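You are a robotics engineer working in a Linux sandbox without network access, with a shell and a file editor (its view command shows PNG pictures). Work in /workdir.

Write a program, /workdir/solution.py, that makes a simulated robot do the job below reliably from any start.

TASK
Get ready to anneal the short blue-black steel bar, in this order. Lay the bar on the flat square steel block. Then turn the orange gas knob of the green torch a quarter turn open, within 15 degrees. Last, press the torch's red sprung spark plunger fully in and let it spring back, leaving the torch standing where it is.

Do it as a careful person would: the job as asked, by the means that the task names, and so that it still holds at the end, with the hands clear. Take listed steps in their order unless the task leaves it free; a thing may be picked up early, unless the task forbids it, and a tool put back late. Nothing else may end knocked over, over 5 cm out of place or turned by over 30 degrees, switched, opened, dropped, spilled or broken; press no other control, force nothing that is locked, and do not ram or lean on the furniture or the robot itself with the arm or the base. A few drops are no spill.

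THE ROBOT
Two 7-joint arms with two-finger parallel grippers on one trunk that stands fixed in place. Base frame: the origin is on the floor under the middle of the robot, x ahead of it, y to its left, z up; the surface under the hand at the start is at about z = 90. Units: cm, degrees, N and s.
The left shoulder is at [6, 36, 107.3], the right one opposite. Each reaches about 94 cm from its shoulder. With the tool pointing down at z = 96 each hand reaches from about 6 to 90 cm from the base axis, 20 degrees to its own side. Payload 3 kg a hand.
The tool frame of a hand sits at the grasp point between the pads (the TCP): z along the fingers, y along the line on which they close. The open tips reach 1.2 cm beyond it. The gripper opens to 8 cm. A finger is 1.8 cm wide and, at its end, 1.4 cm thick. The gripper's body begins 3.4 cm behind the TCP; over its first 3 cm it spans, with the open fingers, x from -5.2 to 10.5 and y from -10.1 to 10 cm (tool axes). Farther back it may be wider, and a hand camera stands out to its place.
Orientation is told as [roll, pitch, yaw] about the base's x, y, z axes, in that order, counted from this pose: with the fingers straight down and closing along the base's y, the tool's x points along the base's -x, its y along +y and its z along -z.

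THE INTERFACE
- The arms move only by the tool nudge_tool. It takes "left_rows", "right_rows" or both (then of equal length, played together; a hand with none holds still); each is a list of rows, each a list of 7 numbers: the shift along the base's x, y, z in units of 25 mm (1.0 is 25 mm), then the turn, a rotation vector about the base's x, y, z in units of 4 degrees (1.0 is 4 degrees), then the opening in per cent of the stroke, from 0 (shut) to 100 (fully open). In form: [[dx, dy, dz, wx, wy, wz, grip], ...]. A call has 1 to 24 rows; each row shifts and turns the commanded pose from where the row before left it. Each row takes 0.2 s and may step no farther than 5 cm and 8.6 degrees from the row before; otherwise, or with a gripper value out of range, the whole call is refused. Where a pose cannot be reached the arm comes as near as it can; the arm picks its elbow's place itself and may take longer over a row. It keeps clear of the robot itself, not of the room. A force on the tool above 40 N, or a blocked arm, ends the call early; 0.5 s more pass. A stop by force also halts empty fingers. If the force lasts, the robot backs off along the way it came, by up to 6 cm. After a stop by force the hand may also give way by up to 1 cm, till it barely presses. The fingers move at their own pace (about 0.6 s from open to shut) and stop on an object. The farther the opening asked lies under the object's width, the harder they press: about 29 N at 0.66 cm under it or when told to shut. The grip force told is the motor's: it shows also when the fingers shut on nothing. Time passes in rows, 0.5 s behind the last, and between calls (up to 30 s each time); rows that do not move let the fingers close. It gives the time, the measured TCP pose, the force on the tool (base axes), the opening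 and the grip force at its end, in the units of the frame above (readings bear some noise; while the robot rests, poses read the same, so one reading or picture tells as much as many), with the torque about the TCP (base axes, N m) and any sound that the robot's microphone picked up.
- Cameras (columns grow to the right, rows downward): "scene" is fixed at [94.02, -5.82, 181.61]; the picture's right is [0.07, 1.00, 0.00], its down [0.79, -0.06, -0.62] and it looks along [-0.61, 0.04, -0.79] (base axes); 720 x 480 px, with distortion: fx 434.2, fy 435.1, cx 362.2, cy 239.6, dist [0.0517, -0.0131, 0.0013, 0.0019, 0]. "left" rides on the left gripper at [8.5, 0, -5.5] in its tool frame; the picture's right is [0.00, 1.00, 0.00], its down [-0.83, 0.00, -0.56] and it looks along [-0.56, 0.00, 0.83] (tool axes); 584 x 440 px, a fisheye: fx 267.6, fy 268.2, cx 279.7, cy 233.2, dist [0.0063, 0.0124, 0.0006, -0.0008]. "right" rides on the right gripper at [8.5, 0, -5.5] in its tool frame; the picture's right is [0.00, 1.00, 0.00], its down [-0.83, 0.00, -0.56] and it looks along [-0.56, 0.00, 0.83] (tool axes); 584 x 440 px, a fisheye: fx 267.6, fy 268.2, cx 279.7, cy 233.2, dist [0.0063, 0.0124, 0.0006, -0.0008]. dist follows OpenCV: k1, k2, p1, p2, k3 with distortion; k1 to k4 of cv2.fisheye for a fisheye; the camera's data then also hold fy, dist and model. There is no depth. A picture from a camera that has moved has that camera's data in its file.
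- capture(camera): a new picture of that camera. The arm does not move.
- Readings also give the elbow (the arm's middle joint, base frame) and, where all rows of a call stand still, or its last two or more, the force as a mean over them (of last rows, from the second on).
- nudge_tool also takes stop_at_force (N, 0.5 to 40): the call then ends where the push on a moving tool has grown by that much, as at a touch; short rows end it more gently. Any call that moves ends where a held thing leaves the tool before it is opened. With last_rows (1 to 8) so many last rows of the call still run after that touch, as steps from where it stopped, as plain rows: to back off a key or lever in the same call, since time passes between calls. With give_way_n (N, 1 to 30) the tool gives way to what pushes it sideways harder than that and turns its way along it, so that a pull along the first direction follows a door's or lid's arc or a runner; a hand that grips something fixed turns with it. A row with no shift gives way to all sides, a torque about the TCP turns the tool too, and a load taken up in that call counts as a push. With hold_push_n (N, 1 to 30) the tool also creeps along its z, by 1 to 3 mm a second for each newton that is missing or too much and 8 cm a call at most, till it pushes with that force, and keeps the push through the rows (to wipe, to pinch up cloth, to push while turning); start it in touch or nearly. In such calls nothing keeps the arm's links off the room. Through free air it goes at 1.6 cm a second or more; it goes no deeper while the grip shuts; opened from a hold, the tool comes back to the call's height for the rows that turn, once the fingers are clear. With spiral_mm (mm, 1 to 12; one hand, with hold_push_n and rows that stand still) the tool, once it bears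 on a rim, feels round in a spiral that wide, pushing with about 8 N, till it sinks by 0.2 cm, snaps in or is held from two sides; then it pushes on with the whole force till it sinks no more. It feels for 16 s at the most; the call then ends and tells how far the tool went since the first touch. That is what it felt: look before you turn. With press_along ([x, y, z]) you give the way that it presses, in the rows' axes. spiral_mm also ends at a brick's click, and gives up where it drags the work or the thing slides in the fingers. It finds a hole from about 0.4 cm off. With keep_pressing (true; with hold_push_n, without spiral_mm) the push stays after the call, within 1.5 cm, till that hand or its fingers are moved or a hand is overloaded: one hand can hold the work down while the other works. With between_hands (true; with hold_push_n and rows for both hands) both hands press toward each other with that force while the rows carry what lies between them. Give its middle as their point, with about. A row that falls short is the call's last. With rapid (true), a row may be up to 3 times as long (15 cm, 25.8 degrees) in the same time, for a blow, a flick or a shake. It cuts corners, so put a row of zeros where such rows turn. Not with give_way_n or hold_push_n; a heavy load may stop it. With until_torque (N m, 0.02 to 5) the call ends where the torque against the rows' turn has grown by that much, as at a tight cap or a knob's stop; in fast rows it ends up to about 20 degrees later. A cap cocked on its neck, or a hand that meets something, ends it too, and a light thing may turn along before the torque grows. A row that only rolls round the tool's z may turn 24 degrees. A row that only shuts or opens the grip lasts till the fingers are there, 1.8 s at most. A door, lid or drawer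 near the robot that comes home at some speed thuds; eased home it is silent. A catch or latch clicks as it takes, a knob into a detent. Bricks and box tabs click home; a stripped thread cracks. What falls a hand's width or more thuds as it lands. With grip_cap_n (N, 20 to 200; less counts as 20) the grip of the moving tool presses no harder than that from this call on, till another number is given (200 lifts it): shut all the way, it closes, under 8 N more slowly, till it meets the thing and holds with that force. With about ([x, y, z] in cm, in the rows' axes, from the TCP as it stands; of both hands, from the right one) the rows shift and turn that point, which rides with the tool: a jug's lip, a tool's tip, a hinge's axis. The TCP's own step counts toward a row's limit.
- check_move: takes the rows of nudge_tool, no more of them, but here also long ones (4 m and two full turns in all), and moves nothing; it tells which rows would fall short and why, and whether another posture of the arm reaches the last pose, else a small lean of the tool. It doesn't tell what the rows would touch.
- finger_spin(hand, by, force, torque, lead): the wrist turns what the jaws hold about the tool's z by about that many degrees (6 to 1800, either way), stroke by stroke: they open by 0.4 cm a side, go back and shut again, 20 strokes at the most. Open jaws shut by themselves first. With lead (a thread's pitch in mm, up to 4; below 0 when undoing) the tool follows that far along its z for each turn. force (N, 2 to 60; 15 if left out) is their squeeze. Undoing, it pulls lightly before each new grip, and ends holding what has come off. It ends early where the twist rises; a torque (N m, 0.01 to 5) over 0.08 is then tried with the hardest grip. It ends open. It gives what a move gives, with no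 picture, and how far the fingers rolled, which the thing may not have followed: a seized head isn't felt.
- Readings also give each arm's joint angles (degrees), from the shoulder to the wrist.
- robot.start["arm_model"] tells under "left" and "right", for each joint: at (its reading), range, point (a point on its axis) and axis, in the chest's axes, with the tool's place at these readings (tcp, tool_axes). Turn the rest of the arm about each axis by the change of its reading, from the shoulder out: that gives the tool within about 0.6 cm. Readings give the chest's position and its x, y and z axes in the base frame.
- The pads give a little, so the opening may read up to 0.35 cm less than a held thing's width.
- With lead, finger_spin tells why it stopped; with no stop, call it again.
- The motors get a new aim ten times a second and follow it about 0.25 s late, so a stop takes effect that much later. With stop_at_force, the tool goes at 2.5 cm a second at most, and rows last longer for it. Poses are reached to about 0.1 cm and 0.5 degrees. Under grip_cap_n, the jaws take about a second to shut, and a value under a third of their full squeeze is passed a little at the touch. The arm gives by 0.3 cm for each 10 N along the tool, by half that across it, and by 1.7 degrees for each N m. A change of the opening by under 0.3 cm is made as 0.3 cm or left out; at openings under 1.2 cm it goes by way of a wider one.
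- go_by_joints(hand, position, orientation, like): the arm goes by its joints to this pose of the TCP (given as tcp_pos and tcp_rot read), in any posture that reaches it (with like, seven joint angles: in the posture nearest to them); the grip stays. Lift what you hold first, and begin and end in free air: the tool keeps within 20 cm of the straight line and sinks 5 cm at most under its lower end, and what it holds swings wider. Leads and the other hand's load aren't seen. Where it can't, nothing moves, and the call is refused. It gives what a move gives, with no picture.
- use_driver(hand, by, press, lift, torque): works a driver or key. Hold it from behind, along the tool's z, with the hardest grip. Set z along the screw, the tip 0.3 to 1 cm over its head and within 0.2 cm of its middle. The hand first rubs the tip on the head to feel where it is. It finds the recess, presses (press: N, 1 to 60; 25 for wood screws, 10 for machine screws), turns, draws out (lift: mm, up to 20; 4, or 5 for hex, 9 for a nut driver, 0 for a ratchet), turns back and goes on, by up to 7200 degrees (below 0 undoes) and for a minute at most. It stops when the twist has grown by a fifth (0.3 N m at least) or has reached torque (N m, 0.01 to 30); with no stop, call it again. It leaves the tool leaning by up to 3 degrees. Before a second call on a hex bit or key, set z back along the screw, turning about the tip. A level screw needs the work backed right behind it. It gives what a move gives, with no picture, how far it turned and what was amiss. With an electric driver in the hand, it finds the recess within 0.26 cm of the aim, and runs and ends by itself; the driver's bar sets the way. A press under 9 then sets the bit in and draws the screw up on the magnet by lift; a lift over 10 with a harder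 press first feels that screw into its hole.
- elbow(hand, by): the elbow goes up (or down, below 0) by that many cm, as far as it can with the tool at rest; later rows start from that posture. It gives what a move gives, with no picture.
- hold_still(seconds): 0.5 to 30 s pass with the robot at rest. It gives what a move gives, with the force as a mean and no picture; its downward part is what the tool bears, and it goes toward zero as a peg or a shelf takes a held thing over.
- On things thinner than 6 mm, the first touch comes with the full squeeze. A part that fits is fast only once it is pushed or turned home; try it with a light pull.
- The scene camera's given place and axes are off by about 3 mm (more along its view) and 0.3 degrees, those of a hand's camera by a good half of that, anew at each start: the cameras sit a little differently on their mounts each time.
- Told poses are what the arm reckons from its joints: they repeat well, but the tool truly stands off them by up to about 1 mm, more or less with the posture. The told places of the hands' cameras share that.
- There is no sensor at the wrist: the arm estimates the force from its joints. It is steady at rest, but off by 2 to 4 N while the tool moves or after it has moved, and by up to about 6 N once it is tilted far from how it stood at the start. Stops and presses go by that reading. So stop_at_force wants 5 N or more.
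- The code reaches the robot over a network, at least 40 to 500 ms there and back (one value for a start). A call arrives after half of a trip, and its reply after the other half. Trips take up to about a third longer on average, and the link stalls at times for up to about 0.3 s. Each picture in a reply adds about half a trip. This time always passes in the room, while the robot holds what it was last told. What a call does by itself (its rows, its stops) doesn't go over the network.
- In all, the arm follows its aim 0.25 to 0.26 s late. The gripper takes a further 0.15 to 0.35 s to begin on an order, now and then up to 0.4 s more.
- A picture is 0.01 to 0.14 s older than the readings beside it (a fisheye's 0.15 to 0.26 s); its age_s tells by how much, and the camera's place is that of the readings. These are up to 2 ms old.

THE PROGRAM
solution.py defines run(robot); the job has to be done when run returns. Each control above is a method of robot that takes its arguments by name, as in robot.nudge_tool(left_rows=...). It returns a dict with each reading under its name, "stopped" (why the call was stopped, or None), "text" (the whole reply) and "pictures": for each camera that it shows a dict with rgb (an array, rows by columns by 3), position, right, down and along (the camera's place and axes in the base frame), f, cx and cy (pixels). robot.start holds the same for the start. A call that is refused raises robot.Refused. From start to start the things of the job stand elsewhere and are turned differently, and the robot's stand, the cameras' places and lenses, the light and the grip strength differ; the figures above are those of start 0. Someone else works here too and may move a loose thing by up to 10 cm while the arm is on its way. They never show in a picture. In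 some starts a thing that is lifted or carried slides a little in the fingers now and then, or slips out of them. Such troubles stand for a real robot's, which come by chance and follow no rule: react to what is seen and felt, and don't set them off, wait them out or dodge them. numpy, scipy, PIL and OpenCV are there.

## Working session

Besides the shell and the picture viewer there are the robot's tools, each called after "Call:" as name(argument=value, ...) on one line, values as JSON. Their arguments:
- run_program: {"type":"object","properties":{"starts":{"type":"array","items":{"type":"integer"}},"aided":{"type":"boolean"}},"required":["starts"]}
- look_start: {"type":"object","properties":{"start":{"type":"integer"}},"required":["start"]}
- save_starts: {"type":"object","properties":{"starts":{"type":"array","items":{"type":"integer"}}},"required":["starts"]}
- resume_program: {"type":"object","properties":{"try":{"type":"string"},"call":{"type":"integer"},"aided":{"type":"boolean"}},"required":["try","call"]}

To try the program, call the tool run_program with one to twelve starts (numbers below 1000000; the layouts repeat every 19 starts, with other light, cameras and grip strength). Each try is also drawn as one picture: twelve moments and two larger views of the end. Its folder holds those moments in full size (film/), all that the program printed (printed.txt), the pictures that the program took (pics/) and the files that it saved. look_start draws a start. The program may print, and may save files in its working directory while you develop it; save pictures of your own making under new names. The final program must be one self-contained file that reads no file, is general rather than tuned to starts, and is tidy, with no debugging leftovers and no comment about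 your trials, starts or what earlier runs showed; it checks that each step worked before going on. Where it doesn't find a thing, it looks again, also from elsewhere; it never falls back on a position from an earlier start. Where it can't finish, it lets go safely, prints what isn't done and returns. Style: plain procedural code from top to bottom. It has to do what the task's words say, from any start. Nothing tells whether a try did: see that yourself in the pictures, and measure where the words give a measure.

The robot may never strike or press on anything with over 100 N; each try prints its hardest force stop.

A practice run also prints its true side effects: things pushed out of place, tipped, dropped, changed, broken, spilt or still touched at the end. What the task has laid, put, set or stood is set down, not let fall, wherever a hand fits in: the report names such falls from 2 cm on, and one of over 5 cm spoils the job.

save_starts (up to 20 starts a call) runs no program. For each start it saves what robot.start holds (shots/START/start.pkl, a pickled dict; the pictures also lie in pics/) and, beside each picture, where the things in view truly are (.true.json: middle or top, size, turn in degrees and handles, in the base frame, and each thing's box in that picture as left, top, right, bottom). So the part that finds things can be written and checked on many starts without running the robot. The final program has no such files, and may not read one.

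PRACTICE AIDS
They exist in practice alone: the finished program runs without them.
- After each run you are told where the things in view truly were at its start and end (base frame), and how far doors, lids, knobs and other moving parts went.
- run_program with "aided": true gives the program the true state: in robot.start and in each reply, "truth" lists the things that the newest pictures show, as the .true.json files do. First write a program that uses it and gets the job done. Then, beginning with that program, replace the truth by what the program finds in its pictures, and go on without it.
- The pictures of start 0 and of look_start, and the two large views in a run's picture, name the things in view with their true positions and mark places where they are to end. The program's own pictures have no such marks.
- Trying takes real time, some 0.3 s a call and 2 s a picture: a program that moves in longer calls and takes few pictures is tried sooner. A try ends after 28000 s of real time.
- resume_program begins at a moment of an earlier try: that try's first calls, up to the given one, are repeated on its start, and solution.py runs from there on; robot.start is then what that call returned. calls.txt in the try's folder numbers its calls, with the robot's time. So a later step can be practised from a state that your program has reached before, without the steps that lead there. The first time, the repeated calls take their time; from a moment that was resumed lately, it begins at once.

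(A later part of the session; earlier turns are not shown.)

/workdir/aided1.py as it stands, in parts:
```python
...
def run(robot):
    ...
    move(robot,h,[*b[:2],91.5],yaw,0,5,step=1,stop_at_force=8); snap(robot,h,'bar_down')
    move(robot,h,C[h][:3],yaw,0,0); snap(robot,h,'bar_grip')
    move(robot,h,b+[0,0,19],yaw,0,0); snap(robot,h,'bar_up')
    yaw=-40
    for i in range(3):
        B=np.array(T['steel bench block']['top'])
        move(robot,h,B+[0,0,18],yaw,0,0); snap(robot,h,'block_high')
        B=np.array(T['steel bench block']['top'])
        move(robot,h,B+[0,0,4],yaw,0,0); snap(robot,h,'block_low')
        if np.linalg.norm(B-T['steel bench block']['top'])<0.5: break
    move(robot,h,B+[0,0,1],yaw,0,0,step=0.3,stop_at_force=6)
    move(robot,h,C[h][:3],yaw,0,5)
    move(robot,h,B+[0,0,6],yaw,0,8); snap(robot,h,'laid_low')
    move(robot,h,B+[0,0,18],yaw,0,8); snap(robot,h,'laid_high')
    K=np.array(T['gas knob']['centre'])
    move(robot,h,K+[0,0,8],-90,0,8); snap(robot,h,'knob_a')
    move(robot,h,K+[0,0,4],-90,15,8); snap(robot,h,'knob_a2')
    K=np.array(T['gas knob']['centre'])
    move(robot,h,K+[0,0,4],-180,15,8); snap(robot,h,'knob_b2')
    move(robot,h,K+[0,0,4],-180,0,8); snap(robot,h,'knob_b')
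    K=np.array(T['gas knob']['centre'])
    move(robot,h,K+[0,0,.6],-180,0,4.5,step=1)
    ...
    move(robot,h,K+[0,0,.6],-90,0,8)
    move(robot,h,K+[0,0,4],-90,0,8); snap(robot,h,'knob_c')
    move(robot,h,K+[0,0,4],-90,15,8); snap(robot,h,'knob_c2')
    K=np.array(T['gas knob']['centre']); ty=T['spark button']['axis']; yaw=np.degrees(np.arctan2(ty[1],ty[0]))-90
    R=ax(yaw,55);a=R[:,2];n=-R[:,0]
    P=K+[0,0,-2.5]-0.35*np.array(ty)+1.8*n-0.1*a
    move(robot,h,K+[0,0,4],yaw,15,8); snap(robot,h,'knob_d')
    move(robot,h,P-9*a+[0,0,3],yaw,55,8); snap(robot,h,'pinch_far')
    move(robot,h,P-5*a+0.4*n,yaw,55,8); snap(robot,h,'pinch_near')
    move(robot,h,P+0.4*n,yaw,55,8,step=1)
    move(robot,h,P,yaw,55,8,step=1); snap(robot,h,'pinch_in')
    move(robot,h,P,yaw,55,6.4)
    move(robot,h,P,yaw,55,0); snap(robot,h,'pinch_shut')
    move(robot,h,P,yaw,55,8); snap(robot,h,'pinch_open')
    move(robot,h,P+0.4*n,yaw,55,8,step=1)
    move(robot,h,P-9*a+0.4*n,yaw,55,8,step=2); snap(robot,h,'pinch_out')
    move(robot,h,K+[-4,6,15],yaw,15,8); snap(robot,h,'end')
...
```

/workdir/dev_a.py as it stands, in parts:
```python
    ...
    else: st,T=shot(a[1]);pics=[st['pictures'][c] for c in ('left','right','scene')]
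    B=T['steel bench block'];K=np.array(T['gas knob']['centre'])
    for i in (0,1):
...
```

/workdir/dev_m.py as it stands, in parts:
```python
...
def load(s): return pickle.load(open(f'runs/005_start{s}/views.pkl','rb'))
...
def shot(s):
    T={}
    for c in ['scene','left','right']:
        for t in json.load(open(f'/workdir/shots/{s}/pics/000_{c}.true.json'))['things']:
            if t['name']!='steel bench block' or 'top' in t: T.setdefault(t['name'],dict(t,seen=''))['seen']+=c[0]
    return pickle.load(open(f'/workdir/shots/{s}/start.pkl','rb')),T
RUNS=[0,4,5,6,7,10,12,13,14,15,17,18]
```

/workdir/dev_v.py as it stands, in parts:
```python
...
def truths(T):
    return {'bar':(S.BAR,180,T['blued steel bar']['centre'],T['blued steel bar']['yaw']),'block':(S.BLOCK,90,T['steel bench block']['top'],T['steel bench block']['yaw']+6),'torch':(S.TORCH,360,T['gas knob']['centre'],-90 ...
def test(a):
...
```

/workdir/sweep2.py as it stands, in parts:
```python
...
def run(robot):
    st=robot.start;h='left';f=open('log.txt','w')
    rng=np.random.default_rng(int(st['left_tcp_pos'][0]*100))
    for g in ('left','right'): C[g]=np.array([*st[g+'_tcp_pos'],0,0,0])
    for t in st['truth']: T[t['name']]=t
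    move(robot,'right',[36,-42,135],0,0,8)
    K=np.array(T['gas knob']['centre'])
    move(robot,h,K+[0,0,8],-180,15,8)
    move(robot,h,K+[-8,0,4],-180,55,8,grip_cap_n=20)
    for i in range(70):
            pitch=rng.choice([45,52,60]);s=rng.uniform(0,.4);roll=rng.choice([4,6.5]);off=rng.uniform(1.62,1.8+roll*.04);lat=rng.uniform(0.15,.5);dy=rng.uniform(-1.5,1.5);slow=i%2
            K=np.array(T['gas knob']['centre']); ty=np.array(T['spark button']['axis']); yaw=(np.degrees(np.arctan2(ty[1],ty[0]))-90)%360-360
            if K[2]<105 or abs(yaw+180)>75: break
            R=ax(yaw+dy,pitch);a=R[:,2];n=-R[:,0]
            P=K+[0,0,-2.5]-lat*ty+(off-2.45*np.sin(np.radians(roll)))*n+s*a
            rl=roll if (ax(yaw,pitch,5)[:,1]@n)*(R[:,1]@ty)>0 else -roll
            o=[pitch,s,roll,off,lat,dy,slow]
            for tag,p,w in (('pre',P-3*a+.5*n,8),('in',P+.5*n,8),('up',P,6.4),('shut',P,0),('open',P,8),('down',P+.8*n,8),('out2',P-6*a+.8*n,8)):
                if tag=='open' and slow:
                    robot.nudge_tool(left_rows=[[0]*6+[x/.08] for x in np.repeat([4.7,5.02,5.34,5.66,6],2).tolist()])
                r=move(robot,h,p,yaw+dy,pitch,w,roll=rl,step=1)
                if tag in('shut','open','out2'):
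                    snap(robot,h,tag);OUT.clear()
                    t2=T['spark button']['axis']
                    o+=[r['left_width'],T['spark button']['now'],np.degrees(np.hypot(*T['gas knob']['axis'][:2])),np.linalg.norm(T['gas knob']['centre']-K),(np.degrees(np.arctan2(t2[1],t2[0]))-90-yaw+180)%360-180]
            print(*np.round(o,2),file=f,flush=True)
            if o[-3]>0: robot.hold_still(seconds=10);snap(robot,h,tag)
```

View /workdir/v/m.png

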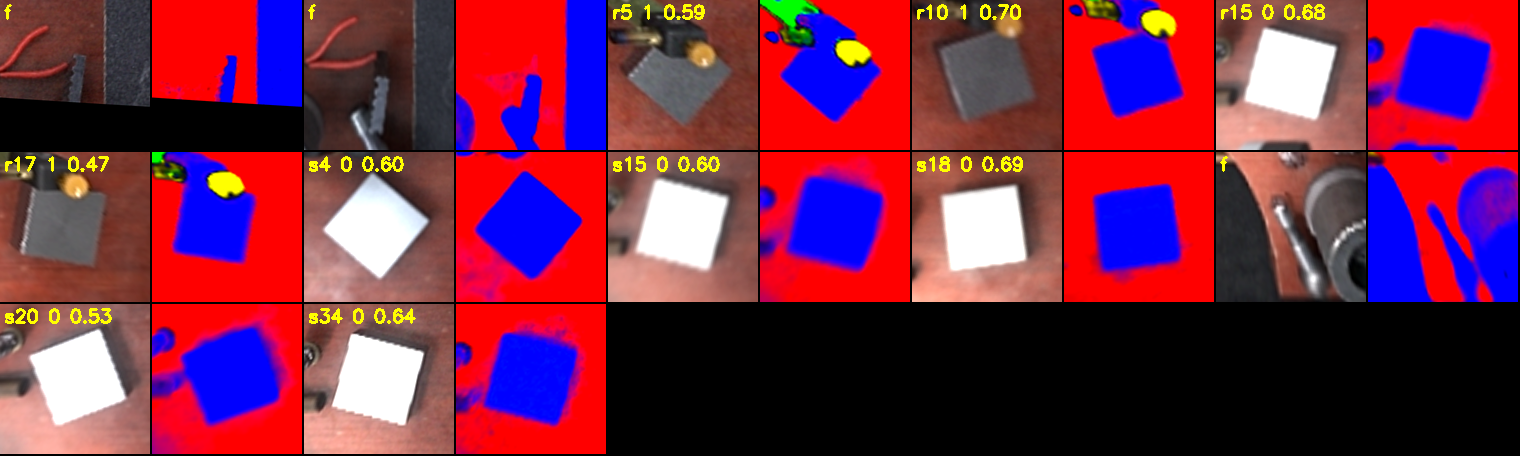

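```bash
cd /workdir && cat > main.py <<'E'
"""Lay the steel bar on the bench block, open the torch's gas knob a quarter turn, press its spark plunger.

Units are cm and degrees, in the base frame.
A thing's place is [x, y, z of what it stands on, yaw]; the torch's yaw is the way its nozzle points.
A hand's pose is [x, y, z, yaw, pitch, roll]; its yaw counts on past a half turn, as the wrist does.
"""
import itertools

import cv2
import numpy as np
from scipy import ndimage
from scipy.spatial.transform import Rotation

# The things. Heights of the torch's parts count from its foot.
BENCH = 90.0
BAR_LENGTH, BAR_SIDE = 6.2, 1.5
BLOCK_SIDE, BLOCK_HEIGHT = 10.0, 2.0
KNOB_WIDTH, KNOB_TOP, HEAD_TOP, NOZZLE_HEIGHT = 2.2, 16.15, 14.5, 13.1
PRESSED_WIDTHS = (4.68, 5.22)  # across the head, with the plunger fully in and a finger still on it

# The robot.
SIDE = {"left": 1, "right": -1}
SHOULDER = {"left": (6, 36), "right": (6, -36)}
PARK = {"left": (36, 42, 135), "right": (36, -42, 135)}
LOOKOUTS = [(42, 16, 132, 0, 4), (52, -2, 130, 0, 10), (42, 34, 126, 0, 15), (38, -4, 126, 0, 15)]
CAMERA = np.array([8.5, 0, -5.5])  # in the tool's axes
WRIST = np.array([0, 0, -21])
REACH = 79.0
WRIST_ROLL = (-190, 100)
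OPEN = 8.0
CARRY_HEIGHT = BENCH + 5.7  # the bar clears the block, and has little way to fall
SAFE_HEIGHT = BENCH + 21.0  # the whole hand clears the torch

aims = {}  # for each hand, what it was last told: pose, axes, width


# ---------------------------------------------------------------- shapes
# A shape is a list of parts: a colour, and the points (in the thing's own axes) that show it.

def points(xs, ys, zs):
    return np.stack(np.meshgrid(xs, ys, zs, indexing="ij"), -1).reshape(-1, 3).astype(float)


def rings(radii, z, count):
    angles = np.linspace(0, 2 * np.pi, count, endpoint=False)
    return np.array([[r * np.cos(a), r * np.sin(a), z] for r in radii for a in angles])


def box_shape(length, width, height, margin, own, ground):
    """A box's top: its own colour inside each edge, the ground's colour outside."""
    gaps = margin * np.array([0.2, 0.6, 1.0])
    spread = np.array([-1, -0.75, 0, 0.75, 1])
    parts = [(own, points(0, 0, height))]
    for sign, (colour, shift) in itertools.product((1, -1), ((ground, gaps), (own, -gaps))):
        parts.append((colour, points(spread * (length / 2 - 0.4), sign * (width / 2 + shift), height)))
        parts.append((colour, points(sign * (length / 2 + shift), spread * (width / 2 - 0.4), height)))
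    return parts


BAR = box_shape(BAR_LENGTH, BAR_SIDE, BAR_SIDE, 0.75, "bar", "ground")
BLOCK = box_shape(BLOCK_SIDE, BLOCK_SIDE, BLOCK_HEIGHT, 1.1, "steel", "wood")
TORCH = [("orange", rings([0.5], KNOB_TOP, 6)),
         ("green", rings([1.0], 4.5, 8)),
         ("steel", rings([1.0], 12.5, 8)),
         ("not orange", rings([1.7], KNOB_TOP, 16)),
         ("not wood", points([3, 4, 5, 6], 0, NOZZLE_HEIGHT)),
         ("wood", points([4, 5, 6], [-1.3, 1.3], NOZZLE_HEIGHT))]
KNOB = [("orange", rings([0.8, 0.9, 1.0], KNOB_TOP, 37)),
        ("not orange", rings([1.15, 1.25, 1.35], KNOB_TOP, 37))]
HEAD = [("not wood", points([3.2, 3.7, 4.2, 4.7], [-0.6, -0.5, -0.4, 0.4, 0.5, 0.6], NOZZLE_HEIGHT)),
        ("wood", points([3.2, 3.7, 4.2, 4.7], [-1.0, -0.85, -0.7, 0.7, 0.85, 1.0], NOZZLE_HEIGHT)),
        ("steel", points([-1.7, 1.7], [-1.0, -0.5, 0, 0.5, 1.0], HEAD_TOP))]
HAND = np.vstack([points(np.linspace(-5.2, 10.5, 7), np.linspace(-10.1, 10.1, 9), [-3.4, -12]),
                  points([-1, 1], [-5.4, -4, -2.5, 2.5, 4, 5.4], [0, 1.2])])


def placed(local, places):
    """Points in a thing's own axes, moved to the thing's place (or to each of several)."""
    places = np.asarray(places)[..., None, :]
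    flat = (local[:, 0] + 1j * local[:, 1]) * np.exp(1j * np.radians(places[..., 3]))
    return places[..., :3] + np.stack(np.broadcast_arrays(flat.real, flat.imag, local[:, 2]), -1)


def distance(a, b):
    return np.hypot(a[0] - b[0], a[1] - b[1])


def wrapped(angle, period=360):
    return (angle + period / 2) % period - period / 2


def off_middle(place, block):
    """How far a place lies from the block's middle toward its nearest edge."""
    return np.abs(placed(np.array([place[:3] - block[:3]]), [0, 0, 0, -block[3]])[0, :2]).max()


# ---------------------------------------------------------------- seeing

def ramp(values, low, high):
    return np.clip((values - low) / (high - low), 0, 1)


def with_colours(picture):
    """The picture with a 0..1 map for each colour. They go by ratios, so shadows change little."""
    logs = cv2.GaussianBlur(np.log(picture["rgb"].astype(np.float32) + 3), (0, 0), 0.7)
    redness, yellowness = logs[..., 0] - logs[..., 1], logs[..., 1] - logs[..., 2]
    wood = ramp(redness - np.abs(yellowness), 0, 0.3)
    orange = ramp(yellowness, 0.2, 0.45) * ramp(redness, 0.12, 0.22) * (1 - wood)
    steel = ramp(redness, 0.4, 0.05) * ramp(yellowness, 0.3, 0.1)
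    green = ramp(yellowness - 2 * np.abs(redness), 0, 0.2)
    return {**picture, "wood": wood, "not wood": 1 - wood, "orange": orange, "not orange": 1 - orange,
            "steel": steel, "green": green, "bar": steel, "ground": wood, "paleness": logs[..., 2]}


def project(view, spots):
    """Rows and columns of points in a view; -1 for those outside it or down among the fingers."""
    rays = (spots - view["position"]) @ np.array([view["right"], view["down"], view["along"]]).T
    depth = np.maximum(rays[..., 2], 1e-3)
    x, y = rays[..., 0] / depth, rays[..., 1] / depth
    k, r2 = view["dist"], x * x + y * y + 1e-12
    if view["model"] == "fisheye":
        angle = np.arctan(np.sqrt(r2))
        scale = angle * np.polyval([k[3], k[2], k[1], k[0], 1], angle ** 2) / np.sqrt(r2)
        u, v = x * scale, y * scale
        hidden = (angle > 1.08) | (y > 0.25)
    else:
        scale = np.polyval([k[4], k[1], k[0], 1], r2)
        u = x * scale + 2 * k[2] * x * y + k[3] * (r2 + 2 * x * x)
        v = y * scale + 2 * k[3] * x * y + k[2] * (r2 + 2 * y * y)
        hidden = r2 > 2
    return np.where(hidden, -1, [view["cy"] + view["fy"] * v, view["cx"] + view["f"] * u])


def sample(view, colour, spots):
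    return ndimage.map_coordinates(view[colour], project(view, spots), order=1, cval=np.nan)


def agreement(view, shape, places):
    """For each part and each place, how much of the part shows its colour; masked where it is hidden."""
    return np.ma.stack([np.ma.masked_invalid(sample(view, colour, placed(local, places))).mean(-1)
                        for colour, local in shape])


def quality(view, shape, place):
    parts = agreement(view, shape, [place])
    return float(np.ma.filled((parts.mean() + parts.min()) / 2, 0))


def refine(view, shape, place, shift=0.3, turn=4.0):
    """Slide and turn the shape in shrinking steps to where it fits best."""
    steps = np.array(list(itertools.product((0, -shift, shift), (0, -shift, shift), [0], (0, -turn, turn))))
    for scale in 0.75 ** np.arange(12):
        trials = place + scale * steps
        place = trials[agreement(view, shape, trials).mean(0).argmax()]
    return place


def search(view, shape, near, radius, least):
    """The shape's best place about `near` in one view, or None if its quality is under `least`."""
    span = np.arange(-radius, radius + 0.1, 0.5)
    places = np.pad(points(near[0] + span, near[1] + span, near[2]), ((0, 0), (0, 1)))
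    places = places[agreement(view, shape[:1], places)[0].filled(0) > 0.5]
    places = (places[:, None] + np.outer(np.arange(0, 360, 11), [0, 0, 0, 1])).reshape(-1, 4)
    for part in shape[1:]:
        places = places[agreement(view, [part], places)[0].filled(1) > 0.15]
    if len(places) == 0:
        return None
    place = refine(view, shape, places[agreement(view, shape, places).filled(0.4).prod(0).argmax()])
    return place if quality(view, shape, place) >= least else None


def find(views, shape, least):
    """The place anywhere on the bench where the two best views agree most with the shape, or None."""
    best, best_score = None, least
    for view in views:
        place = search(view, shape, (55, 0, BENCH), 60, least)
        if place is not None:
            qualities = sorted(quality(other, shape, refine(other, shape, place)) for other in views)
            score = np.mean(qualities[-2:])
            if score > best_score:
                best, best_score = place, score
    return best


def with_block_as_ground(view, block):
    """The view, with the bar told from the block's top by being darker."""
    span = np.linspace(-1, 1, 15) * (BLOCK_SIDE / 2 + 0.3)
    top = placed(points(span, span, BLOCK_HEIGHT), block)
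    paleness = sample(view, "paleness", top)
    pixels = project(view, top)[::-1].T[np.isfinite(paleness)].round().astype(np.int32)
    inside = cv2.fillConvexPoly(np.zeros_like(view["wood"]), cv2.convexHull(pixels), 1) > 0
    dark = view["steel"] * ramp(np.nanmedian(paleness) - view["paleness"], 0.05, 0.4)
    return {**view, "bar": np.where(inside, dark, view["steel"]), "ground": np.where(inside, 1 - dark, view["wood"])}


def knob_opening(view, torch):
    """How far the knob is open. Its white line lies across the nozzle when shut, and turns anticlockwise."""
    openings = np.arange(-135, 225)
    line = points(np.linspace(-0.08, 0.08, 3), np.linspace(0.35, 0.85, 6), KNOB_TOP)
    paleness = sample(view, "paleness", placed(line, torch + np.outer(openings, [0, 0, 0, 1]))).mean(-1)
    return openings[ndimage.gaussian_filter1d(paleness, 5, mode="wrap").argmax()]


# ---------------------------------------------------------------- planning

def pose_at(x, y, z, yaw=0, pitch=0, roll=0):
    return np.array([x, y, z, yaw, pitch, roll], float)


def at_height(pose, z):
    return pose_at(*pose[:2], z, *pose[3:])


def tool_axes(poses):
    return Rotation.from_euler("ZYZ", poses[..., 3:], degrees=True).as_matrix() @ np.diag([-1, 1, -1])


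def between(start, end, step, turn):
    count = max(np.linalg.norm((end - start)[:3]) / step, np.abs(end - start)[3:].sum() / turn)
    return np.linspace(start, end, int(np.ceil(count)) + 1)


def bearing(hand, spots):
    away = np.asarray(spots)[..., :2] - SHOULDER[hand]
    return np.degrees(np.arctan2(away[..., 1], away[..., 0]))


def stretch(hand, poses):
    """How far out from the shoulder the wrist stands; infinite where it cannot roll that far."""
    wrist = poses[..., :3] + tool_axes(poses) @ WRIST
    roll = SIDE[hand] * (poses[..., 3] - bearing(hand, poses))
    can_roll = (WRIST_ROLL[0] < roll) & (roll < WRIST_ROLL[1])
    return np.where(can_roll, np.linalg.norm(wrist[..., :2] - SHOULDER[hand], axis=-1), np.inf)


def hand_for(place):
    """The left hand, unless the place is far out for it and nearer to the right."""
    far = distance(place, SHOULDER["left"]) > max(REACH - 5, distance(place, SHOULDER["right"]))
    return "right" if far else "left"


def map_clutter(views, bar, block):
    """A grid of the distance to whatever stands on the bench. Where a view sees wood, the way is free."""
    corner, size = np.array([0, -70, BENCH]), (110, 140, 20)
    cells = corner + np.moveaxis(np.indices(size), 0, -1)
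    free = np.any([sample(view, "wood", cells) > 0.5 for view in views], axis=0)
    patches, _ = ndimage.label(free[..., 0])
    bare = np.argwhere(patches == 1 + np.bincount(patches.ravel())[1:].argmax())
    bench = cv2.fillConvexPoly(np.zeros(size[:2]), cv2.convexHull(bare[:, ::-1].astype(np.int32)), 1)
    solid = np.logical_and.accumulate(~free, axis=2) & ndimage.binary_erosion(bench, iterations=2)[..., None]
    for place, radius in ((bar, 0.8 * BAR_LENGTH), (block, 0.8 * BLOCK_SIDE)):
        solid[np.linalg.norm(cells[..., :2] - place[:2], axis=-1) < radius] = False
    span = np.linspace(-0.5, 0.5, 21) * BLOCK_SIDE
    solid[tuple((placed(points(span, span, [0, 1, BLOCK_HEIGHT]), block) - corner).round().astype(int).T)] = True
    return {"corner": corner, "distances": ndimage.distance_transform_edt(~solid)}


def hand_points(poses):
    return poses[:, None, :3] + HAND @ tool_axes(poses).transpose(0, 2, 1)


def torch_gap(poses, torch):
    """The least room, seen from above, between the torch and a hand at these poses."""
    spine, radii = placed(points([-1.5, 0, 3, 6], 0, 0), torch), [2.0, 2.7, 1.2, 1.2]
    return (np.linalg.norm(hand_points(poses)[..., None, :2] - spine[:, :2], axis=-1) - radii).min()


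def risk(hand, poses, torch, clutter):
    """A cost for the worst of these poses: for a far stretch, and for coming near the torch or other things."""
    poses = np.array(poses)
    farthest = stretch(hand, poses).max()
    if farthest > REACH:
        return np.inf
    cells = np.moveaxis(hand_points(poses) - clutter["corner"], -1, 0)
    room = ndimage.map_coordinates(clutter["distances"], cells, order=1, mode="nearest")
    return (2 * max(0, farthest - REACH + 7) + 40 * max(0, 4 - torch_gap(poses, torch)) ** 2
            + 30 * np.sqrt(ramp(room, 2, 0).sum(-1).max()))


def plan_grasp(bar, block, torch, clutter):
    """The hand, its pose and the width it will hold, such that it can also lay the bar down; or None."""
    best, best_cost = None, np.inf
    for hand, pitch, quarters in itertools.product(SIDE, (0, -15), range(-7, 4)):
        grasp = pose_at(*bar[:2], bar[2] + BAR_SIDE, bar[3] + 90 * quarters, pitch)
        by_ends = quarters % 2
        cost = risk(hand, [grasp], torch, clutter) + 20 * by_ends + 8 * (hand == "right") - pitch
        cost += 0.01 * abs(grasp[3])
        if cost < best_cost and torch_gap(grasp[None], torch) > 0.8:
            cost += min(risk(hand, [pose_at(*block[:2], SAFE_HEIGHT, yaw, pitch)], torch, clutter)
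                        for yaw in range(-240, 241, 15))
            if cost < best_cost:
                best, best_cost = (hand, grasp, BAR_LENGTH if by_ends else BAR_SIDE), cost
    return best


def plan_carry(hand, start, block, torch, clutter):
    """Poses that lead to just over the block: low if a way is clear, else over the torch. None if out of reach."""
    ends = [pose_at(*block[:2], CARRY_HEIGHT, start[3] + turn, start[4]) for turn in range(-240, 241, 15)]
    costs = [2 * risk(hand, [at_height(end, BENCH + BLOCK_HEIGHT + BAR_SIDE)], torch, clutter)
             + 0.02 * abs(end[3] - start[3]) for end in ends]
    best_end = ends[np.argmin(costs)]
    if np.isinf(min(costs)) or torch_gap(best_end[None], torch) < 0.8:
        return None
    best, best_cost = [at_height(start, SAFE_HEIGHT), at_height(best_end, SAFE_HEIGHT), best_end], 2 * min(costs) + 60
    best_cost += risk(hand, [start], torch, clutter)
    aside = np.array([start[1] - block[1], block[0] - start[0]])
    for (end, cost), bend, share in itertools.product(zip(ends, costs), (0, 0.2, -0.2, 0.45, -0.45), (0.5, 0, 1)):
        if cost < best_cost:
            via = start + share * (end - start)
            via[:2] = (start[:2] + end[:2]) / 2 + bend * aside
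            way = np.vstack([between(start, via, 2, 10), between(via, end, 2, 10)])
            cost += risk(hand, way, torch, clutter) + 10 * abs(bend)
            if cost < best_cost and torch_gap(way, torch) > 1.5:
                best, best_cost = [via, end], cost
    return best


def plan_pinch(hand, torch):
    """The pose that takes the torch's head between the fingers, and its ways in and down.

    One finger lies on the plunger and the other backs the head just under the nozzle,
    so that pressing does not push the loose torch away.
    """
    poses = [pose_at(*torch[:3], torch[3] - 90 * side + 360 * laps, 51, -5.5 * side)
             for side in (1, -1) for laps in (-2, -1, 0, 1)]
    pose = min(poses, key=lambda option: stretch(hand, option))
    axes = tool_axes(pose_at(*pose[:5]))
    inward, downward = pose_at(*axes[:, 2]), pose_at(*-axes[:, 0])
    pose[:3] = placed(points(-0.3, 0, NOZZLE_HEIGHT), torch)[0]
    return pose + 0.2 * inward + 1.56 * downward, inward, downward


# ---------------------------------------------------------------- moving

def take_aim_from(reply, hand, angles):
    turn = Rotation.from_euler("xyz", reply[hand + "_tcp_rot"], degrees=True).as_matrix()
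    aims[hand].update(pose=pose_at(*reply[hand + "_tcp_pos"], *angles), axes=turn @ np.diag([-1, 1, -1]))


def move(robot, hand, pose, width=None, step=3.5, turn=8.0, **options):
    """Set the fingers, then go straight to the pose. The reply also tells whether the hand "arrived"."""
    aim = aims[hand]
    width = aim["width"] if width is None else width
    way = between(aim["pose"], pose, step, turn)
    axes = np.concatenate([[aim["axes"]], tool_axes(way)])
    turns = Rotation.from_matrix(axes[1:] @ axes[:-1].transpose(0, 2, 1)).as_rotvec(degrees=True)
    turns *= 8.5 / np.maximum(8.5, np.linalg.norm(turns, axis=1, keepdims=True))
    shifts = np.diff(way[:, :3], axis=0, prepend=way[:1, :3])
    rows = np.column_stack([shifts / 2.5, turns / 4, np.full(len(way), 100 * width / OPEN)]).tolist()
    for first in range(0, len(rows), 24):
        reply = robot.nudge_tool(**{hand + "_rows": rows[first:first + 24]}, **options)
        if reply["stopped"]:
            break
    arrived = not reply["stopped"] and np.linalg.norm(reply[hand + "_tcp_pos"] - pose[:3]) < 1.0
    aim.update(pose=pose.copy(), axes=axes[-1], width=width)
    if not arrived:
        take_aim_from(reply, hand, pose[3:])
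        aim["pose"][3:] = way[(axes[1:] * aim["axes"]).sum((1, 2)).argmax(), 3:]
    return {**reply, "arrived": arrived}


def set_fingers(robot, hand, width, **options):
    return move(robot, hand, aims[hand]["pose"], width, **options)


def rise(robot, hand):
    if aims[hand]["pose"][2] < SAFE_HEIGHT - 1:
        move(robot, hand, at_height(aims[hand]["pose"], SAFE_HEIGHT))
    return aims[hand]["pose"][2] >= SAFE_HEIGHT - 1


def park(robot, hand):
    if distance(aims[hand]["pose"], PARK[hand]) > 2 and rise(robot, hand):
        move(robot, hand, pose_at(*PARK[hand]), OPEN)


def travel(robot, hand, pose):
    """Take the empty hand up, across and down to the pose, with the other hand out of the way."""
    park(robot, "right" if hand == "left" else "left")
    above = at_height(pose, max(pose[2], SAFE_HEIGHT))
    if not (rise(robot, hand) and move(robot, hand, above, OPEN)["arrived"]):
        return False
    return pose[2] >= SAFE_HEIGHT or move(robot, hand, pose, step=1.5)["arrived"]


def look(robot, hand):
    """A view from the resting hand. The camera's place also tells more finely where the hand stands."""
    robot.hold_still(seconds=0.5)
    view = with_colours(robot.capture(camera=hand)["pictures"][hand])
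    aims[hand]["pose"][:3] = view["position"] - aims[hand]["axes"] @ CAMERA
    return view


def survey(robot, attempt):
    """Views of the whole bench; the left hand looks from another place at each attempt."""
    travel(robot, "left", pose_at(*LOOKOUTS[attempt % len(LOOKOUTS)]))
    return [look(robot, "left")] + [with_colours(robot.capture(camera=name)["pictures"][name])
                                    for name in ("right", "scene")]


def look_down(robot, hand, place, turn, back=0.0):
    """A view from over the place (or `back` from there), with the hand turned by `turn` from the arm's line."""
    pose = pose_at(*place[:2], SAFE_HEIGHT, bearing(hand, place) + SIDE[hand] * turn, 17 - back)
    pose[:2] -= (tool_axes(pose) @ (CAMERA - [back, 0, 0]))[:2]
    travel(robot, hand, pose)
    return look(robot, hand)


# ---------------------------------------------------------------- step 1: the bar

def holds(reply, hand, width):
    return width - 0.6 < reply[hand + "_width"] < width + 0.7


def find_bar_at_block(robot, block):
    """Look closely for the bar on or by the block. Gives the bar's place (or None) and the block's."""
    for turn, back in ((-90, 6), (-170, 8), (0, 8)):
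        view = look_down(robot, hand_for(block), block, turn, back)
        seen = search(view, BLOCK, block, 12, 0.6)
        if seen is not None:
            block = seen
            view = with_block_as_ground(view, block)
            bar = search(view, BAR, block + [0, 0, BLOCK_HEIGHT, 0], 10, 0.65)
            if bar is not None and off_middle(bar, block) > BLOCK_SIDE / 2:
                bar = refine(view, BAR, bar - [0, 0, BLOCK_HEIGHT, 0])
            if bar is not None:
                return bar, block
    return None, block


def pick_bar(robot, hand, grasp, width, bar, block):
    """Look at the bar once more from close by, then grip and lift it. True if it is in the fingers."""
    if not travel(robot, hand, at_height(grasp, grasp[2] + 6)):
        return False
    view = look(robot, hand)
    by_block = off_middle(bar, block) < (BLOCK_SIDE + BAR_LENGTH) / 2 + 1
    seen = bar if by_block else refine(view, BAR, bar, shift=0.4)
    if not by_block and quality(view, BAR, seen) < 0.65:
        return False
    grasp = grasp + pose_at(*(seen - bar))
    move(robot, hand, at_height(grasp, grasp[2] + 2.5), min(width + 3.5, OPEN), step=2)
    move(robot, hand, grasp, step=0.5, stop_at_force=8)
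    if holds(set_fingers(robot, hand, 0), hand, width):
        if holds(move(robot, hand, at_height(grasp, CARRY_HEIGHT), step=1), hand, width):
            return True
    set_fingers(robot, hand, OPEN)
    return False


def carry_bar(robot, hand, width, block, torch, clutter):
    """Carry the bar till the hand sees the block right under it. True if it is there, still held."""
    for _ in range(4):
        way = plan_carry(hand, aims[hand]["pose"], block, torch, clutter)
        if way is None:
            return False
        for pose in way:
            reply = move(robot, hand, pose, step=2, turn=6)
            if not (reply["arrived"] and holds(reply, hand, width)):
                return False
        view = look(robot, hand)
        seen = search(view, BLOCK, block, 12, 0.7)
        if seen is None:
            others = [with_colours(robot.capture(camera=name)["pictures"][name])
                      for name in ("left", "right", "scene") if name != hand]
            seen = find([view] + others, BLOCK, 0.6)
        if seen is None:
            return False
        if distance(seen, block) < 1.2:
            return move(robot, hand, pose_at(*seen[:2], *way[-1][2:]))["arrived"]
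        block = seen
    return False


def set_down(robot, hand, surface):
    """Lower the held bar till it bears on the surface, and let go."""
    pose = at_height(aims[hand]["pose"], surface + BAR_SIDE - 0.1)
    if not move(robot, hand, pose, step=0.3, stop_at_force=9)["arrived"]:
        move(robot, hand, pose, step=0.3, stop_at_force=12)
    held = robot.hold_still(seconds=0.5)[hand + "_width"]
    set_fingers(robot, hand, min(held + 3, OPEN))
    return held > BAR_SIDE / 2


def lay_bar(robot):
    laid = False
    for attempt in range(8):
        views = survey(robot, attempt)
        block, torch, bar = find(views, BLOCK, 0.68), find(views, TORCH, 0.5), find(views, BAR, 0.65)
        if block is None or torch is None:
            continue
        if bar is None or distance(bar, block) < BLOCK_SIDE + 3:
            bar, block = find_bar_at_block(robot, block)
        if bar is None:
            continue
        if laid and off_middle(bar, block) < 2:
            return True
        clutter = map_clutter(views, bar, block)
        plan = plan_grasp(bar, block, torch, clutter)
        if plan is None or not pick_bar(robot, *plan, bar, block):
            continue
        hand, _, width = plan
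        if carry_bar(robot, hand, width, block, torch, clutter):
            laid = set_down(robot, hand, BENCH + BLOCK_HEIGHT)
            bar, block = find_bar_at_block(robot, block)
            if laid and bar is not None and off_middle(bar, block) < 2:
                return True
        elif holds(robot.hold_still(seconds=0.5), hand, width):
            set_down(robot, hand, BENCH)
    return False


# ---------------------------------------------------------------- steps 2 and 3: the torch

def measure_torch(robot, torch=None):
    """The standing torch's exact place and how far its knob is open, or (None, None).

    It is seen from above twice, with the hand turned half round between, so the camera's own offset cancels.
    """
    for attempt in range(5):
        if torch is None:
            torch = find(survey(robot, attempt), TORCH, 0.5)
        sightings, openings = [], []
        for turn in (90, -90):
            if torch is not None:
                view = look_down(robot, hand_for(torch), torch, turn)
                torch = search(view, KNOB + HEAD, torch, 5, 0.55)
            if torch is not None:
                torch = refine(view, HEAD, refine(view, KNOB, torch, shift=0.1, turn=0), shift=0)
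                sightings.append(torch)
                openings.append(knob_opening(view, torch))
        if torch is not None:
            change = sightings[1] - sightings[0]
            change[3] = wrapped(change[3])
            if distance(*sightings) < 1.5 and abs(change[3]) < 8:
                return sightings[0] + change / 2, np.mean(openings)
    return None, None


def torch_still_there(robot, hand, torch):
    seen = search(look(robot, hand), KNOB + HEAD, torch, 2, 0.45)
    return seen is not None and distance(seen, torch) < 1.0 and abs(wrapped(seen[3] - torch[3])) < 12


def turn_knob(robot, torch, angle):
    """Grip the knob from above and turn it, pressing lightly so that the torch does not turn along."""
    hand = hand_for(torch)
    grip = pose_at(*torch[:2], torch[2] + KNOB_TOP + 0.05, bearing(hand, torch) - SIDE[hand] * 70 - angle / 2)
    turned, press = grip + pose_at(0, 0, 0, angle), pose_at(0, 0, -0.4)
    if not (travel(robot, hand, at_height(grip, SAFE_HEIGHT)) and torch_still_there(robot, hand, torch)):
        return
    if not move(robot, hand, grip, 4.5, step=0.5, stop_at_force=8)["arrived"]:
        return
    if holds(set_fingers(robot, hand, 0, grip_cap_n=200), hand, KNOB_WIDTH):
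        move(robot, hand, grip + press)
        move(robot, hand, turned + press, turn=5)
        move(robot, hand, at_height(aims[hand]["pose"], grip[2]))
    set_fingers(robot, hand, 4.5)


def press_plunger(robot, torch):
    """Pinch the plunger in and let it go. True if it clicked and the fingers closed as far as it travels."""
    hand = hand_for(torch)
    pinch, inward, downward = plan_pinch(hand, torch)
    if not (travel(robot, hand, pinch - 5 * inward + 0.5 * downward) and torch_still_there(robot, hand, torch)):
        return False
    pressed = False
    if move(robot, hand, pinch + 0.5 * downward, step=1)["arrived"]:
        look(robot, hand)
        move(robot, hand, pinch)
        set_fingers(robot, hand, 6.4, grip_cap_n=20)
        reply = set_fingers(robot, hand, 0)
        width = robot.hold_still(seconds=0.5)[hand + "_width"]
        pressed = "click" in str(reply.get("heard")) and PRESSED_WIDTHS[0] < width < PRESSED_WIDTHS[1]
        set_fingers(robot, hand, OPEN)
        move(robot, hand, pinch + 0.8 * downward)
    move(robot, hand, pinch - 6 * inward + 0.8 * downward, step=1)
    return pressed


def open_knob(robot, torch=None):
    """Turn the knob till it is seen a quarter turn open. Gives the torch's place, or None if that fails."""
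    for _ in range(6):
        torch, opening = measure_torch(robot, torch)
        if torch is None or abs(opening - 90) < 8:
            return torch
        turn_knob(robot, torch, np.clip(89 - opening, -90, 90))
    return None


def spark(robot, torch):
    for _ in range(5):
        pressed = press_plunger(robot, torch)
        torch = open_knob(robot, torch)
        if torch is None or pressed:
            return torch is not None
    return False


def run(robot):
    for hand in SIDE:
        aims[hand] = {"width": OPEN}
        take_aim_from(robot.start, hand, (0, 0, 0))
    undone = ["lay the bar on the block", "open the gas knob", "press the spark plunger"]
    if lay_bar(robot):
        undone.pop(0)
        torch = open_knob(robot)
        if torch is not None:
            undone.pop(0)
            if spark(robot, torch):
                undone.pop(0)
    for hand in SIDE:
        park(robot, hand)
    print("Not done: " + "; ".join(undone) if undone else "Done.")
E
cat > dev_t.py <<'E'
from dev_m import *
import main as S,time
np.set_printoptions(precision=2,suppress=True,linewidth=200)
for s in RUNS:
    V={(v[0],v[1]):v for v in load(s)};o=f'{s:2d}'
    def get(tag):
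        _,_,p,T,_=V[tag,'left'];b=T['blued steel bar'];B=T['steel bench block'];a=T['spark button']['axis']
        return S.with_colours(p),np.array([*b['centre'][:2],b['foot_top_z'][0],b['yaw']]),np.array([*B['top'][:2],90,B['yaw']+6]),np.array([*T['gas knob']['centre'][:2],90,np.degrees(np.arctan2(a[1],a[0]))]),T['gas knob']['now']
    def rep(v,sh,p,t,per): return ' --' if p is None else ' %2d/%.1f/%d'%(100*S.quality(v,sh,p),S.distance(p,t),abs(S.wrapped(p[3]-t[3],per)))
    v,b,B,K,_=get('bar_low');o+=' bar'+rep(v,S.BAR,S.refine(v,S.BAR,b+[.6,-.6,0,4],.4),b,180)
    v,b,B,K,_=get('block_low');o+=' blk'+rep(v,S.BLOCK,S.search(v,S.BLOCK,B+.3,12,.3),B,90)
    o+=' laid'
    for tag in('laid_high','laid_low'):
        v,b,B,K,_=get(tag);B=S.search(v,S.BLOCK,B+[.3,.2,0,0],12,.3);v=S.with_block_as_ground(v,B);o+=rep(v,S.BAR,S.search(v,S.BAR,B+[0,0,2,0],10,.3),b,180)
    o+=' torch'
    for tag in('knob_a','knob_b','knob_c','pinch_near','end'):
        v,b,B,K,now=get(tag);p=S.search(v,S.KNOB+S.HEAD,K+[.25,.25,0,0],2,.3);o+=rep(v,S.KNOB+S.HEAD,p,K,360)
    p=S.refine(v,S.HEAD,S.refine(v,S.KNOB,p,.1,0),0);print(o,S.knob_opening(v,p),now)
E
sed -i 's/B+.3,12/B+[.3,.3,0,0],12/' dev_t.py; time python dev_t.py
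```

```text
 0 bar 41/0.2/0 blk 100/0.2/1 laid 66/1.7/2 60/2.1/2 torch 64/0.5/0 64/0.2/4 59/0.6/167 74/0.2/1 83/0.3/0 93 89.0
 4 bar 99/0.2/0 blk 100/0.3/1 laid 61/1.3/1 49/9.6/39 torch 56/0.2/163 62/0.2/4 59/0.4/165 73/0.2/2 81/0.1/0 94 89.3
 5 bar 100/0.2/0 blk 91/0.3/0 laid 58/1.3/2 46/2.4/1 torch 63/0.2/0 63/0.2/3 59/0.3/166 77/0.3/1 83/0.2/0 94 90.0
 6 bar 97/0.4/1 blk 78/0.4/0 laid 69/0.7/0 58/2.7/6 torch 66/0.3/0 66/0.2/3 58/0.5/0 74/0.2/1 87/0.3/0 92 89.7
 7 bar 100/0.2/0 blk 81/0.3/0 laid 59/0.5/0 66/4.1/21 torch 63/0.3/0 63/0.3/4 61/0.4/164 72/0.2/3 83/0.3/0 94 89.5
10 bar 97/0.3/0 blk 99/0.3/0 laid 72/1.1/1 67/4.1/11 torch 64/0.3/0 68/0.5/4 58/0.3/168 76/0.1/1 85/0.2/0 95 89.9
12 bar 86/0.5/0 blk 98/0.4/0 laid 70/1.5/0 73/4.2/13 torch 64/0.4/0 66/0.4/4 57/0.6/166 79/0.4/3 86/0.5/0 96 90.0
13 bar 100/0.4/0 blk 60/0.8/10 laid 57/0.6/0 74/3.5/1 torch 59/0.9/1 64/0.7/4 56/0.5/164 72/0.2/0 84/0.3/0 91 90.0
14 bar 98/0.2/0 blk 93/0.2/0 laid 67/1.4/1 50/2.3/0 torch 64/0.2/0 64/0.1/4 58/0.2/168 79/0.4/3 85/0.3/0 94 89.6
15 bar 99/0.2/1 blk 100/0.3/0 laid 66/4.3/22 48/5.1/89 torch 63/0.2/0 62/0.1/0 58/0.3/167 73/0.1/0 81/0.2/0 94 89.9
17 bar 95/0.2/0 blk 89/0.1/0 laid 60/0.3/0 68/3.5/9 torch 64/0.2/1 64/0.5/0 55/0.2/1 74/0.0/2 82/0.2/0 95 89.6
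18 bar 99/0.2/0 blk 100/0.2/0 laid 57/1.6/0 56/3.8/7 torch 62/0.3/0 60/0.1/1 57/0.3/167 75/0.3/3 76/0.2/0 95 89.6
real	0m9.258s
user	0m8.961s
sys	0m0.464s
```

```bash
cd /workdir && python - <<'E'
s=open('main.py').read()
def rep(a,b):
    global s
    assert s.count(a)==1,a
    s=s.replace(a,b)
rep('''    return {**picture, "wood": wood, "not wood": 1 - wood, "orange": orange, "not orange": 1 - orange,
            "steel": steel, "green": green, "bar": steel, "ground": wood, "paleness": logs[..., 2]}
''','''    bench = hull(largest_patch(wood > 0.5))  # past its edge, the bar cannot be told from the room
    return {**picture, "wood": wood, "not wood": 1 - wood, "orange": orange, "not orange": 1 - orange,
            "steel": steel, "green": green, "paleness": logs[..., 2],
            "bar": np.where(bench, steel, 0.6), "ground": np.where(bench, wood, 0.6)}
''')
rep('''def with_colours(''','''def largest_patch(mask):
    patches, _ = ndimage.label(mask)
    return patches == 1 + np.bincount(patches.ravel(), minlength=2)[1:].argmax()


def hull(mask):
    filled = mask.astype(np.uint8)
    if mask.any():
        cv2.fillConvexPoly(filled, cv2.convexHull(cv2.findNonZero(filled)), 1)
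    return filled > 0


def with_colours(''')
rep('(y > 0.25)','(y > 0.22)')
rep('.filled(0) > 0.5]','.filled(0) > 0.62]')
a=s.index('def with_block_as_ground');b=s.index('def knob_opening')
s=s[:a]+'''def with_block_as_ground(view, block):
    """The view, with the bar told from the block's top by being darker than what lies to both sides of it."""
    span = np.linspace(-1, 1, 15) * (BLOCK_SIDE / 2 + 0.3)
    top = placed(points(span, span, BLOCK_HEIGHT), block)
    inside = np.zeros(view["wood"].shape, bool)
    inside[tuple(project(view, top[np.isfinite(sample(view, "wood", top))]).astype(int))] = True
    inside = hull(inside)
    brightness = np.log(cv2.GaussianBlur(view["rgb"][..., 0].astype(np.float32), (0, 0), 1) + 3)
    pixels = int(2.4 * BAR_SIDE * view["f"] / np.linalg.norm(block[:3] - view["position"]))
    dark = view["steel"] * ramp(ndimage.black_tophat(brightness, pixels), 0.05, 0.3)
    return {**view, "bar": np.where(inside, dark, view["bar"]), "ground": np.where(inside, 1 - dark, view["ground"])}


def without_held_bar(view):
    """The view, blind in the strip that a bar in the fingers covers."""
    rows, columns = np.indices(view["wood"].shape)
    strip = (rows > view["cy"] - 0.1 * view["f"]) & (abs(columns - view["cx"]) < 0.18 * view["f"])
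    return {**view, **{colour: np.where(strip, np.nan, view[colour]) for colour in ("wood", "steel")}}


'''+s[b:]
rep('''    patches, _ = ndimage.label(free[..., 0])
    bare = np.argwhere(patches == 1 + np.bincount(patches.ravel())[1:].argmax())
    bench = cv2.fillConvexPoly(np.zeros(size[:2]), cv2.convexHull(bare[:, ::-1].astype(np.int32)), 1)
    solid = np.logical_and.accumulate(~free, axis=2) & ndimage.binary_erosion(bench, iterations=2)[..., None]
''','''    bench = ndimage.binary_erosion(hull(largest_patch(free[..., 0])), iterations=2)
    solid = np.logical_and.accumulate(~free, axis=2) & bench[..., None]
''')
rep('''        view = look(robot, hand)
        seen = search(view, BLOCK, block, 12, 0.7)
        if seen is None:
''','''        view = without_held_bar(look(robot, hand))
        seen = refine(view, BLOCK, block)
        if quality(view, BLOCK, seen) < 0.7:
''')
rep('''    seen = search(look(robot, hand), KNOB + HEAD, torch, 2, 0.45)
    return seen is not None and distance(seen, torch) < 1.0 and abs(wrapped(seen[3] - torch[3])) < 12
''','''    view = look(robot, hand)
    seen = refine(view, KNOB + HEAD, torch, shift=0.2)
    return quality(view, KNOB, seen) > 0.55 and abs(seen[3] - torch[3]) < 12
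''')
rep('quality(view, BAR, seen) < 0.65','quality(view, BAR, seen) < 0.55')
open('main.py','w').write(s)
E
cat > wrap.py <<'E'


# ---- dev wrapper
import pickle as _pk
_LOG=open('log.txt','w');_V=[];_T={};_D=[0]
np.set_printoptions(precision=2,suppress=True,linewidth=200)
def _f(x):
    if isinstance(x,dict): return 'R(%s w%s F%s %s %s)'%(x['arrived'],x.get('left_width',x.get('right_width')),x.get('left_wrist_force',x.get('right_wrist_force')),x['stopped'] or '',x.get('heard','')) if 'arrived' in x else '.'
    if isinstance(x,list) and x and isinstance(x[0],tuple): return {id(BAR):'BAR',id(BLOCK):'BLOCK',id(TORCH):'TORCH',id(KNOB):'KNOB',id(HEAD):'HEAD'}.get(id(x),'KH')
    if isinstance(x,(list,tuple)): return '('+' '.join(map(_f,x))+')'
    if isinstance(x,float): return '%.2f'%x
    return '' if hasattr(x,'nudge_tool') else str(x)
def _log(*a): print(' '*_D[0],*a,file=_LOG,flush=True)
def _wrap(n):
    g=globals()[n]
    def w(*a,**k):
        _D[0]+=1;r=g(*a,**k);_D[0]-=1;_log(n,_f(a),k or '','->',_f(r));return r
    globals()[n]=w
for _n in 'move find search quality plan_grasp plan_carry find_bar_at_block pick_bar carry_bar set_down measure_torch torch_still_there knob_opening press_plunger look_down'.split(): _wrap(_n)
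class _R:
    def __init__(s,r): s.r=r
    def __getattr__(s,n): return getattr(s.r,n)
    def capture(s,camera):
        r=s.r.capture(camera=camera)
        for t in r.get('truth',[]):
            if t['name']=='steel bench block' and 'top' not in t: continue
            o=_T.get(t['name']);k='top' if 'top' in t else 'centre'
            if t['name'] in('blued steel bar','steel bench block','gas knob') and (not o or np.linalg.norm(np.subtract(o[k],t[k]))>0.15): _log('TRUTH',t['name'],t[k],t.get('yaw'),t.get('tilt'),t.get('now'))
            _T[t['name']]=t
        _log('capture',len(_V),camera,'t',r.get('t'));_V.append((camera,r['pictures'][camera],dict(_T)));return r
_run=run
def run(robot):
    try: _run(_R(robot))
    finally: _pk.dump(_V,open('views.pkl','wb'))
E
cat > extra.py <<'E'
_fb=find_bar_at_block
def find_bar_at_block(robot,block):
    for t,b in ((0,4),(-90,0),(-90,4),(-170,0),(-170,4)): look_down(robot,hand_for(block),block,t,b)
    return block+[0,0,2,0],block
E
python dev_t.py | cut -c1-70; cat main.py wrap.py extra.py > solution.py
```

```text
 0 bar 80/0.2/0 blk 100/0.2/1 laid 52/0.6/1 43/2.0/4 torch 64/0.5/0 64
 4 bar 99/0.2/0 blk 100/0.3/1 laid 46/0.3/0 43/1.9/1 torch 56/0.2/163 
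 5 bar 100/0.2/0 blk 91/0.3/0 laid 46/0.3/0 44/2.1/0 torch 63/0.2/0 61
 6 bar 98/0.5/0 blk 80/0.4/1 laid 55/0.5/0 44/2.2/0 torch 66/0.3/0 66/
 7 bar 100/0.3/0 blk 81/0.3/0 laid 50/0.4/0 42/2.1/1 torch 63/0.3/0 62
10 bar 97/0.3/0 blk 99/0.2/1 laid 46/0.4/0 43/2.1/0 torch 64/0.3/0 68/
12 bar 42/1.2/1 blk 98/0.4/0 laid 47/0.4/1 44/2.1/0 torch 64/0.4/0 66/
13 bar 100/0.4/0 blk 62/0.8/10 laid 49/0.4/0 42/2.2/1 torch 63/0.3/0 6
14 bar 98/0.1/0 blk 93/0.2/0 laid 46/0.1/0 43/1.9/1 torch 64/0.2/0 63/
15 bar 100/0.1/0 blk 100/0.3/0 laid 76/1.5/1 57/1.9/4 torch 63/0.2/0 6
17 bar 100/0.2/0 blk 91/0.1/0 laid 50/0.1/0 43/1.9/0 torch 64/0.2/1 64
18 bar 99/0.2/0 blk 100/0.3/0 laid 46/1.3/1 53/0.4/17 torch 62/0.3/0 6
```

Call:
run_program(starts=[1,2], aided=true)

```text
start 1: the program ran to its end; ended at 168 s after 91 calls; force stops 0; side effects: the machine was left at fault (fault torch); picture: runs/011_start1/film.png
truly, at the start (base frame, cm): blued steel bar middle [40.3, 8.5, 90.7], turned -100.0 degrees; steel bench block top [65.3, -17.2, 92.0], turned -75.0 degrees; gas knob middle [45.5, -15.0, 105.6], turned to 0.0 degrees (shut 0.0, open 90.0); spark button middle [45.5, -12.3, 102.5], slid to -0.0 (shut 0.0, open 0.5); binding wire spool middle [61.0, -27.5, 92.5], turned -90.0 degrees; butane torch middle [45.5, -16.7, 97.2], turned -90.0 degrees; silver ring middle [59.3, -36.3, 90.6], turned -90.0 degrees; silver ring middle [58.5, -38.7, 90.6], turned -90.0 degrees; silver ring middle [61.7, -36.3, 90.6], turned -90.0 degrees; parts dish middle [60.5, -38.0, 90.9], turned -90.0 degrees; silver ring middle [60.5, -40.1, 90.6], turned -90.0 degrees; silver ring middle [62.5, -38.7, 90.6], turned -90.0 degrees; hand file middle [68.0, -37.5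, 91.1], turned -86.0 degrees
truly, at the end (base frame, cm): blued steel bar middle [65.4, -17.1, 92.7], turned -161.0 degrees; steel bench block top [65.3, -17.2, 92.0], turned -75.0 degrees; gas knob middle [45.5, -15.1, 105.6], turned to 89.1 degrees (shut 0.0, open 90.0); spark button middle [45.6, -12.3, 102.5], slid to -0.0 (shut 0.0, open 0.5)
truly, parts that move: gas knob turns from 0 (shut) to 90 (open) degrees: 0 at the start, 0 to 89.1 on the way, 89.1 at the end; spark button slides from 0 (shut) to 5 (open) mm: -0 at the start, -0 to 5 on the way, -0 at the end; chain-nose pliers handle turns from 0 (shut) to 28 (open) degrees: 0 at the start, 0 to 0 on the way, 0 at the end
Done.

start 2: the program ran to its end; ended at 167 s after 89 calls; force stops 0; side effects: the machine was left at fault (fault torch); picture: runs/011_start2/film.png
truly, at the start (base frame, cm): blued steel bar middle [48.3, 23.7, 90.7], turned 87.0 degrees; steel bench block top [60.0, -5.6, 92.0], turned -168.0 degrees; gas knob middle [45.5, -15.0, 105.6], turned to 0.0 degrees (shut 0.0, open 90.0); spark button middle [45.5, -12.3, 102.5], slid to -0.0 (shut 0.0, open 0.5); butane torch middle [45.5, -16.7, 97.2], turned -90.0 degrees
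truly, at the end (base frame, cm): blued steel bar middle [60.2, -5.7, 92.7], turned 117.0 degrees; steel bench block top [60.0, -5.6, 92.0], turned -168.0 degrees; gas knob middle [45.5, -15.3, 105.6], turned to 87.1 degrees (shut 0.0, open 90.0); spark button middle [45.5, -12.6, 102.5], slid to -0.0 (shut 0.0, open 0.5)
truly, parts that move: gas knob turns from 0 (shut) to 90 (open) degrees: 0 at the start, 0 to 87.1 on the way, 87.1 at the end; spark button slides from 0 (shut) to 5 (open) mm: -0 at the start, -0 to 5 on the way, -0 at the end; chain-nose pliers handle turns from 0 (shut) to 28 (open) degrees: 0 at the start, 0 to 0 on the way, 0 at the end
Done.
```

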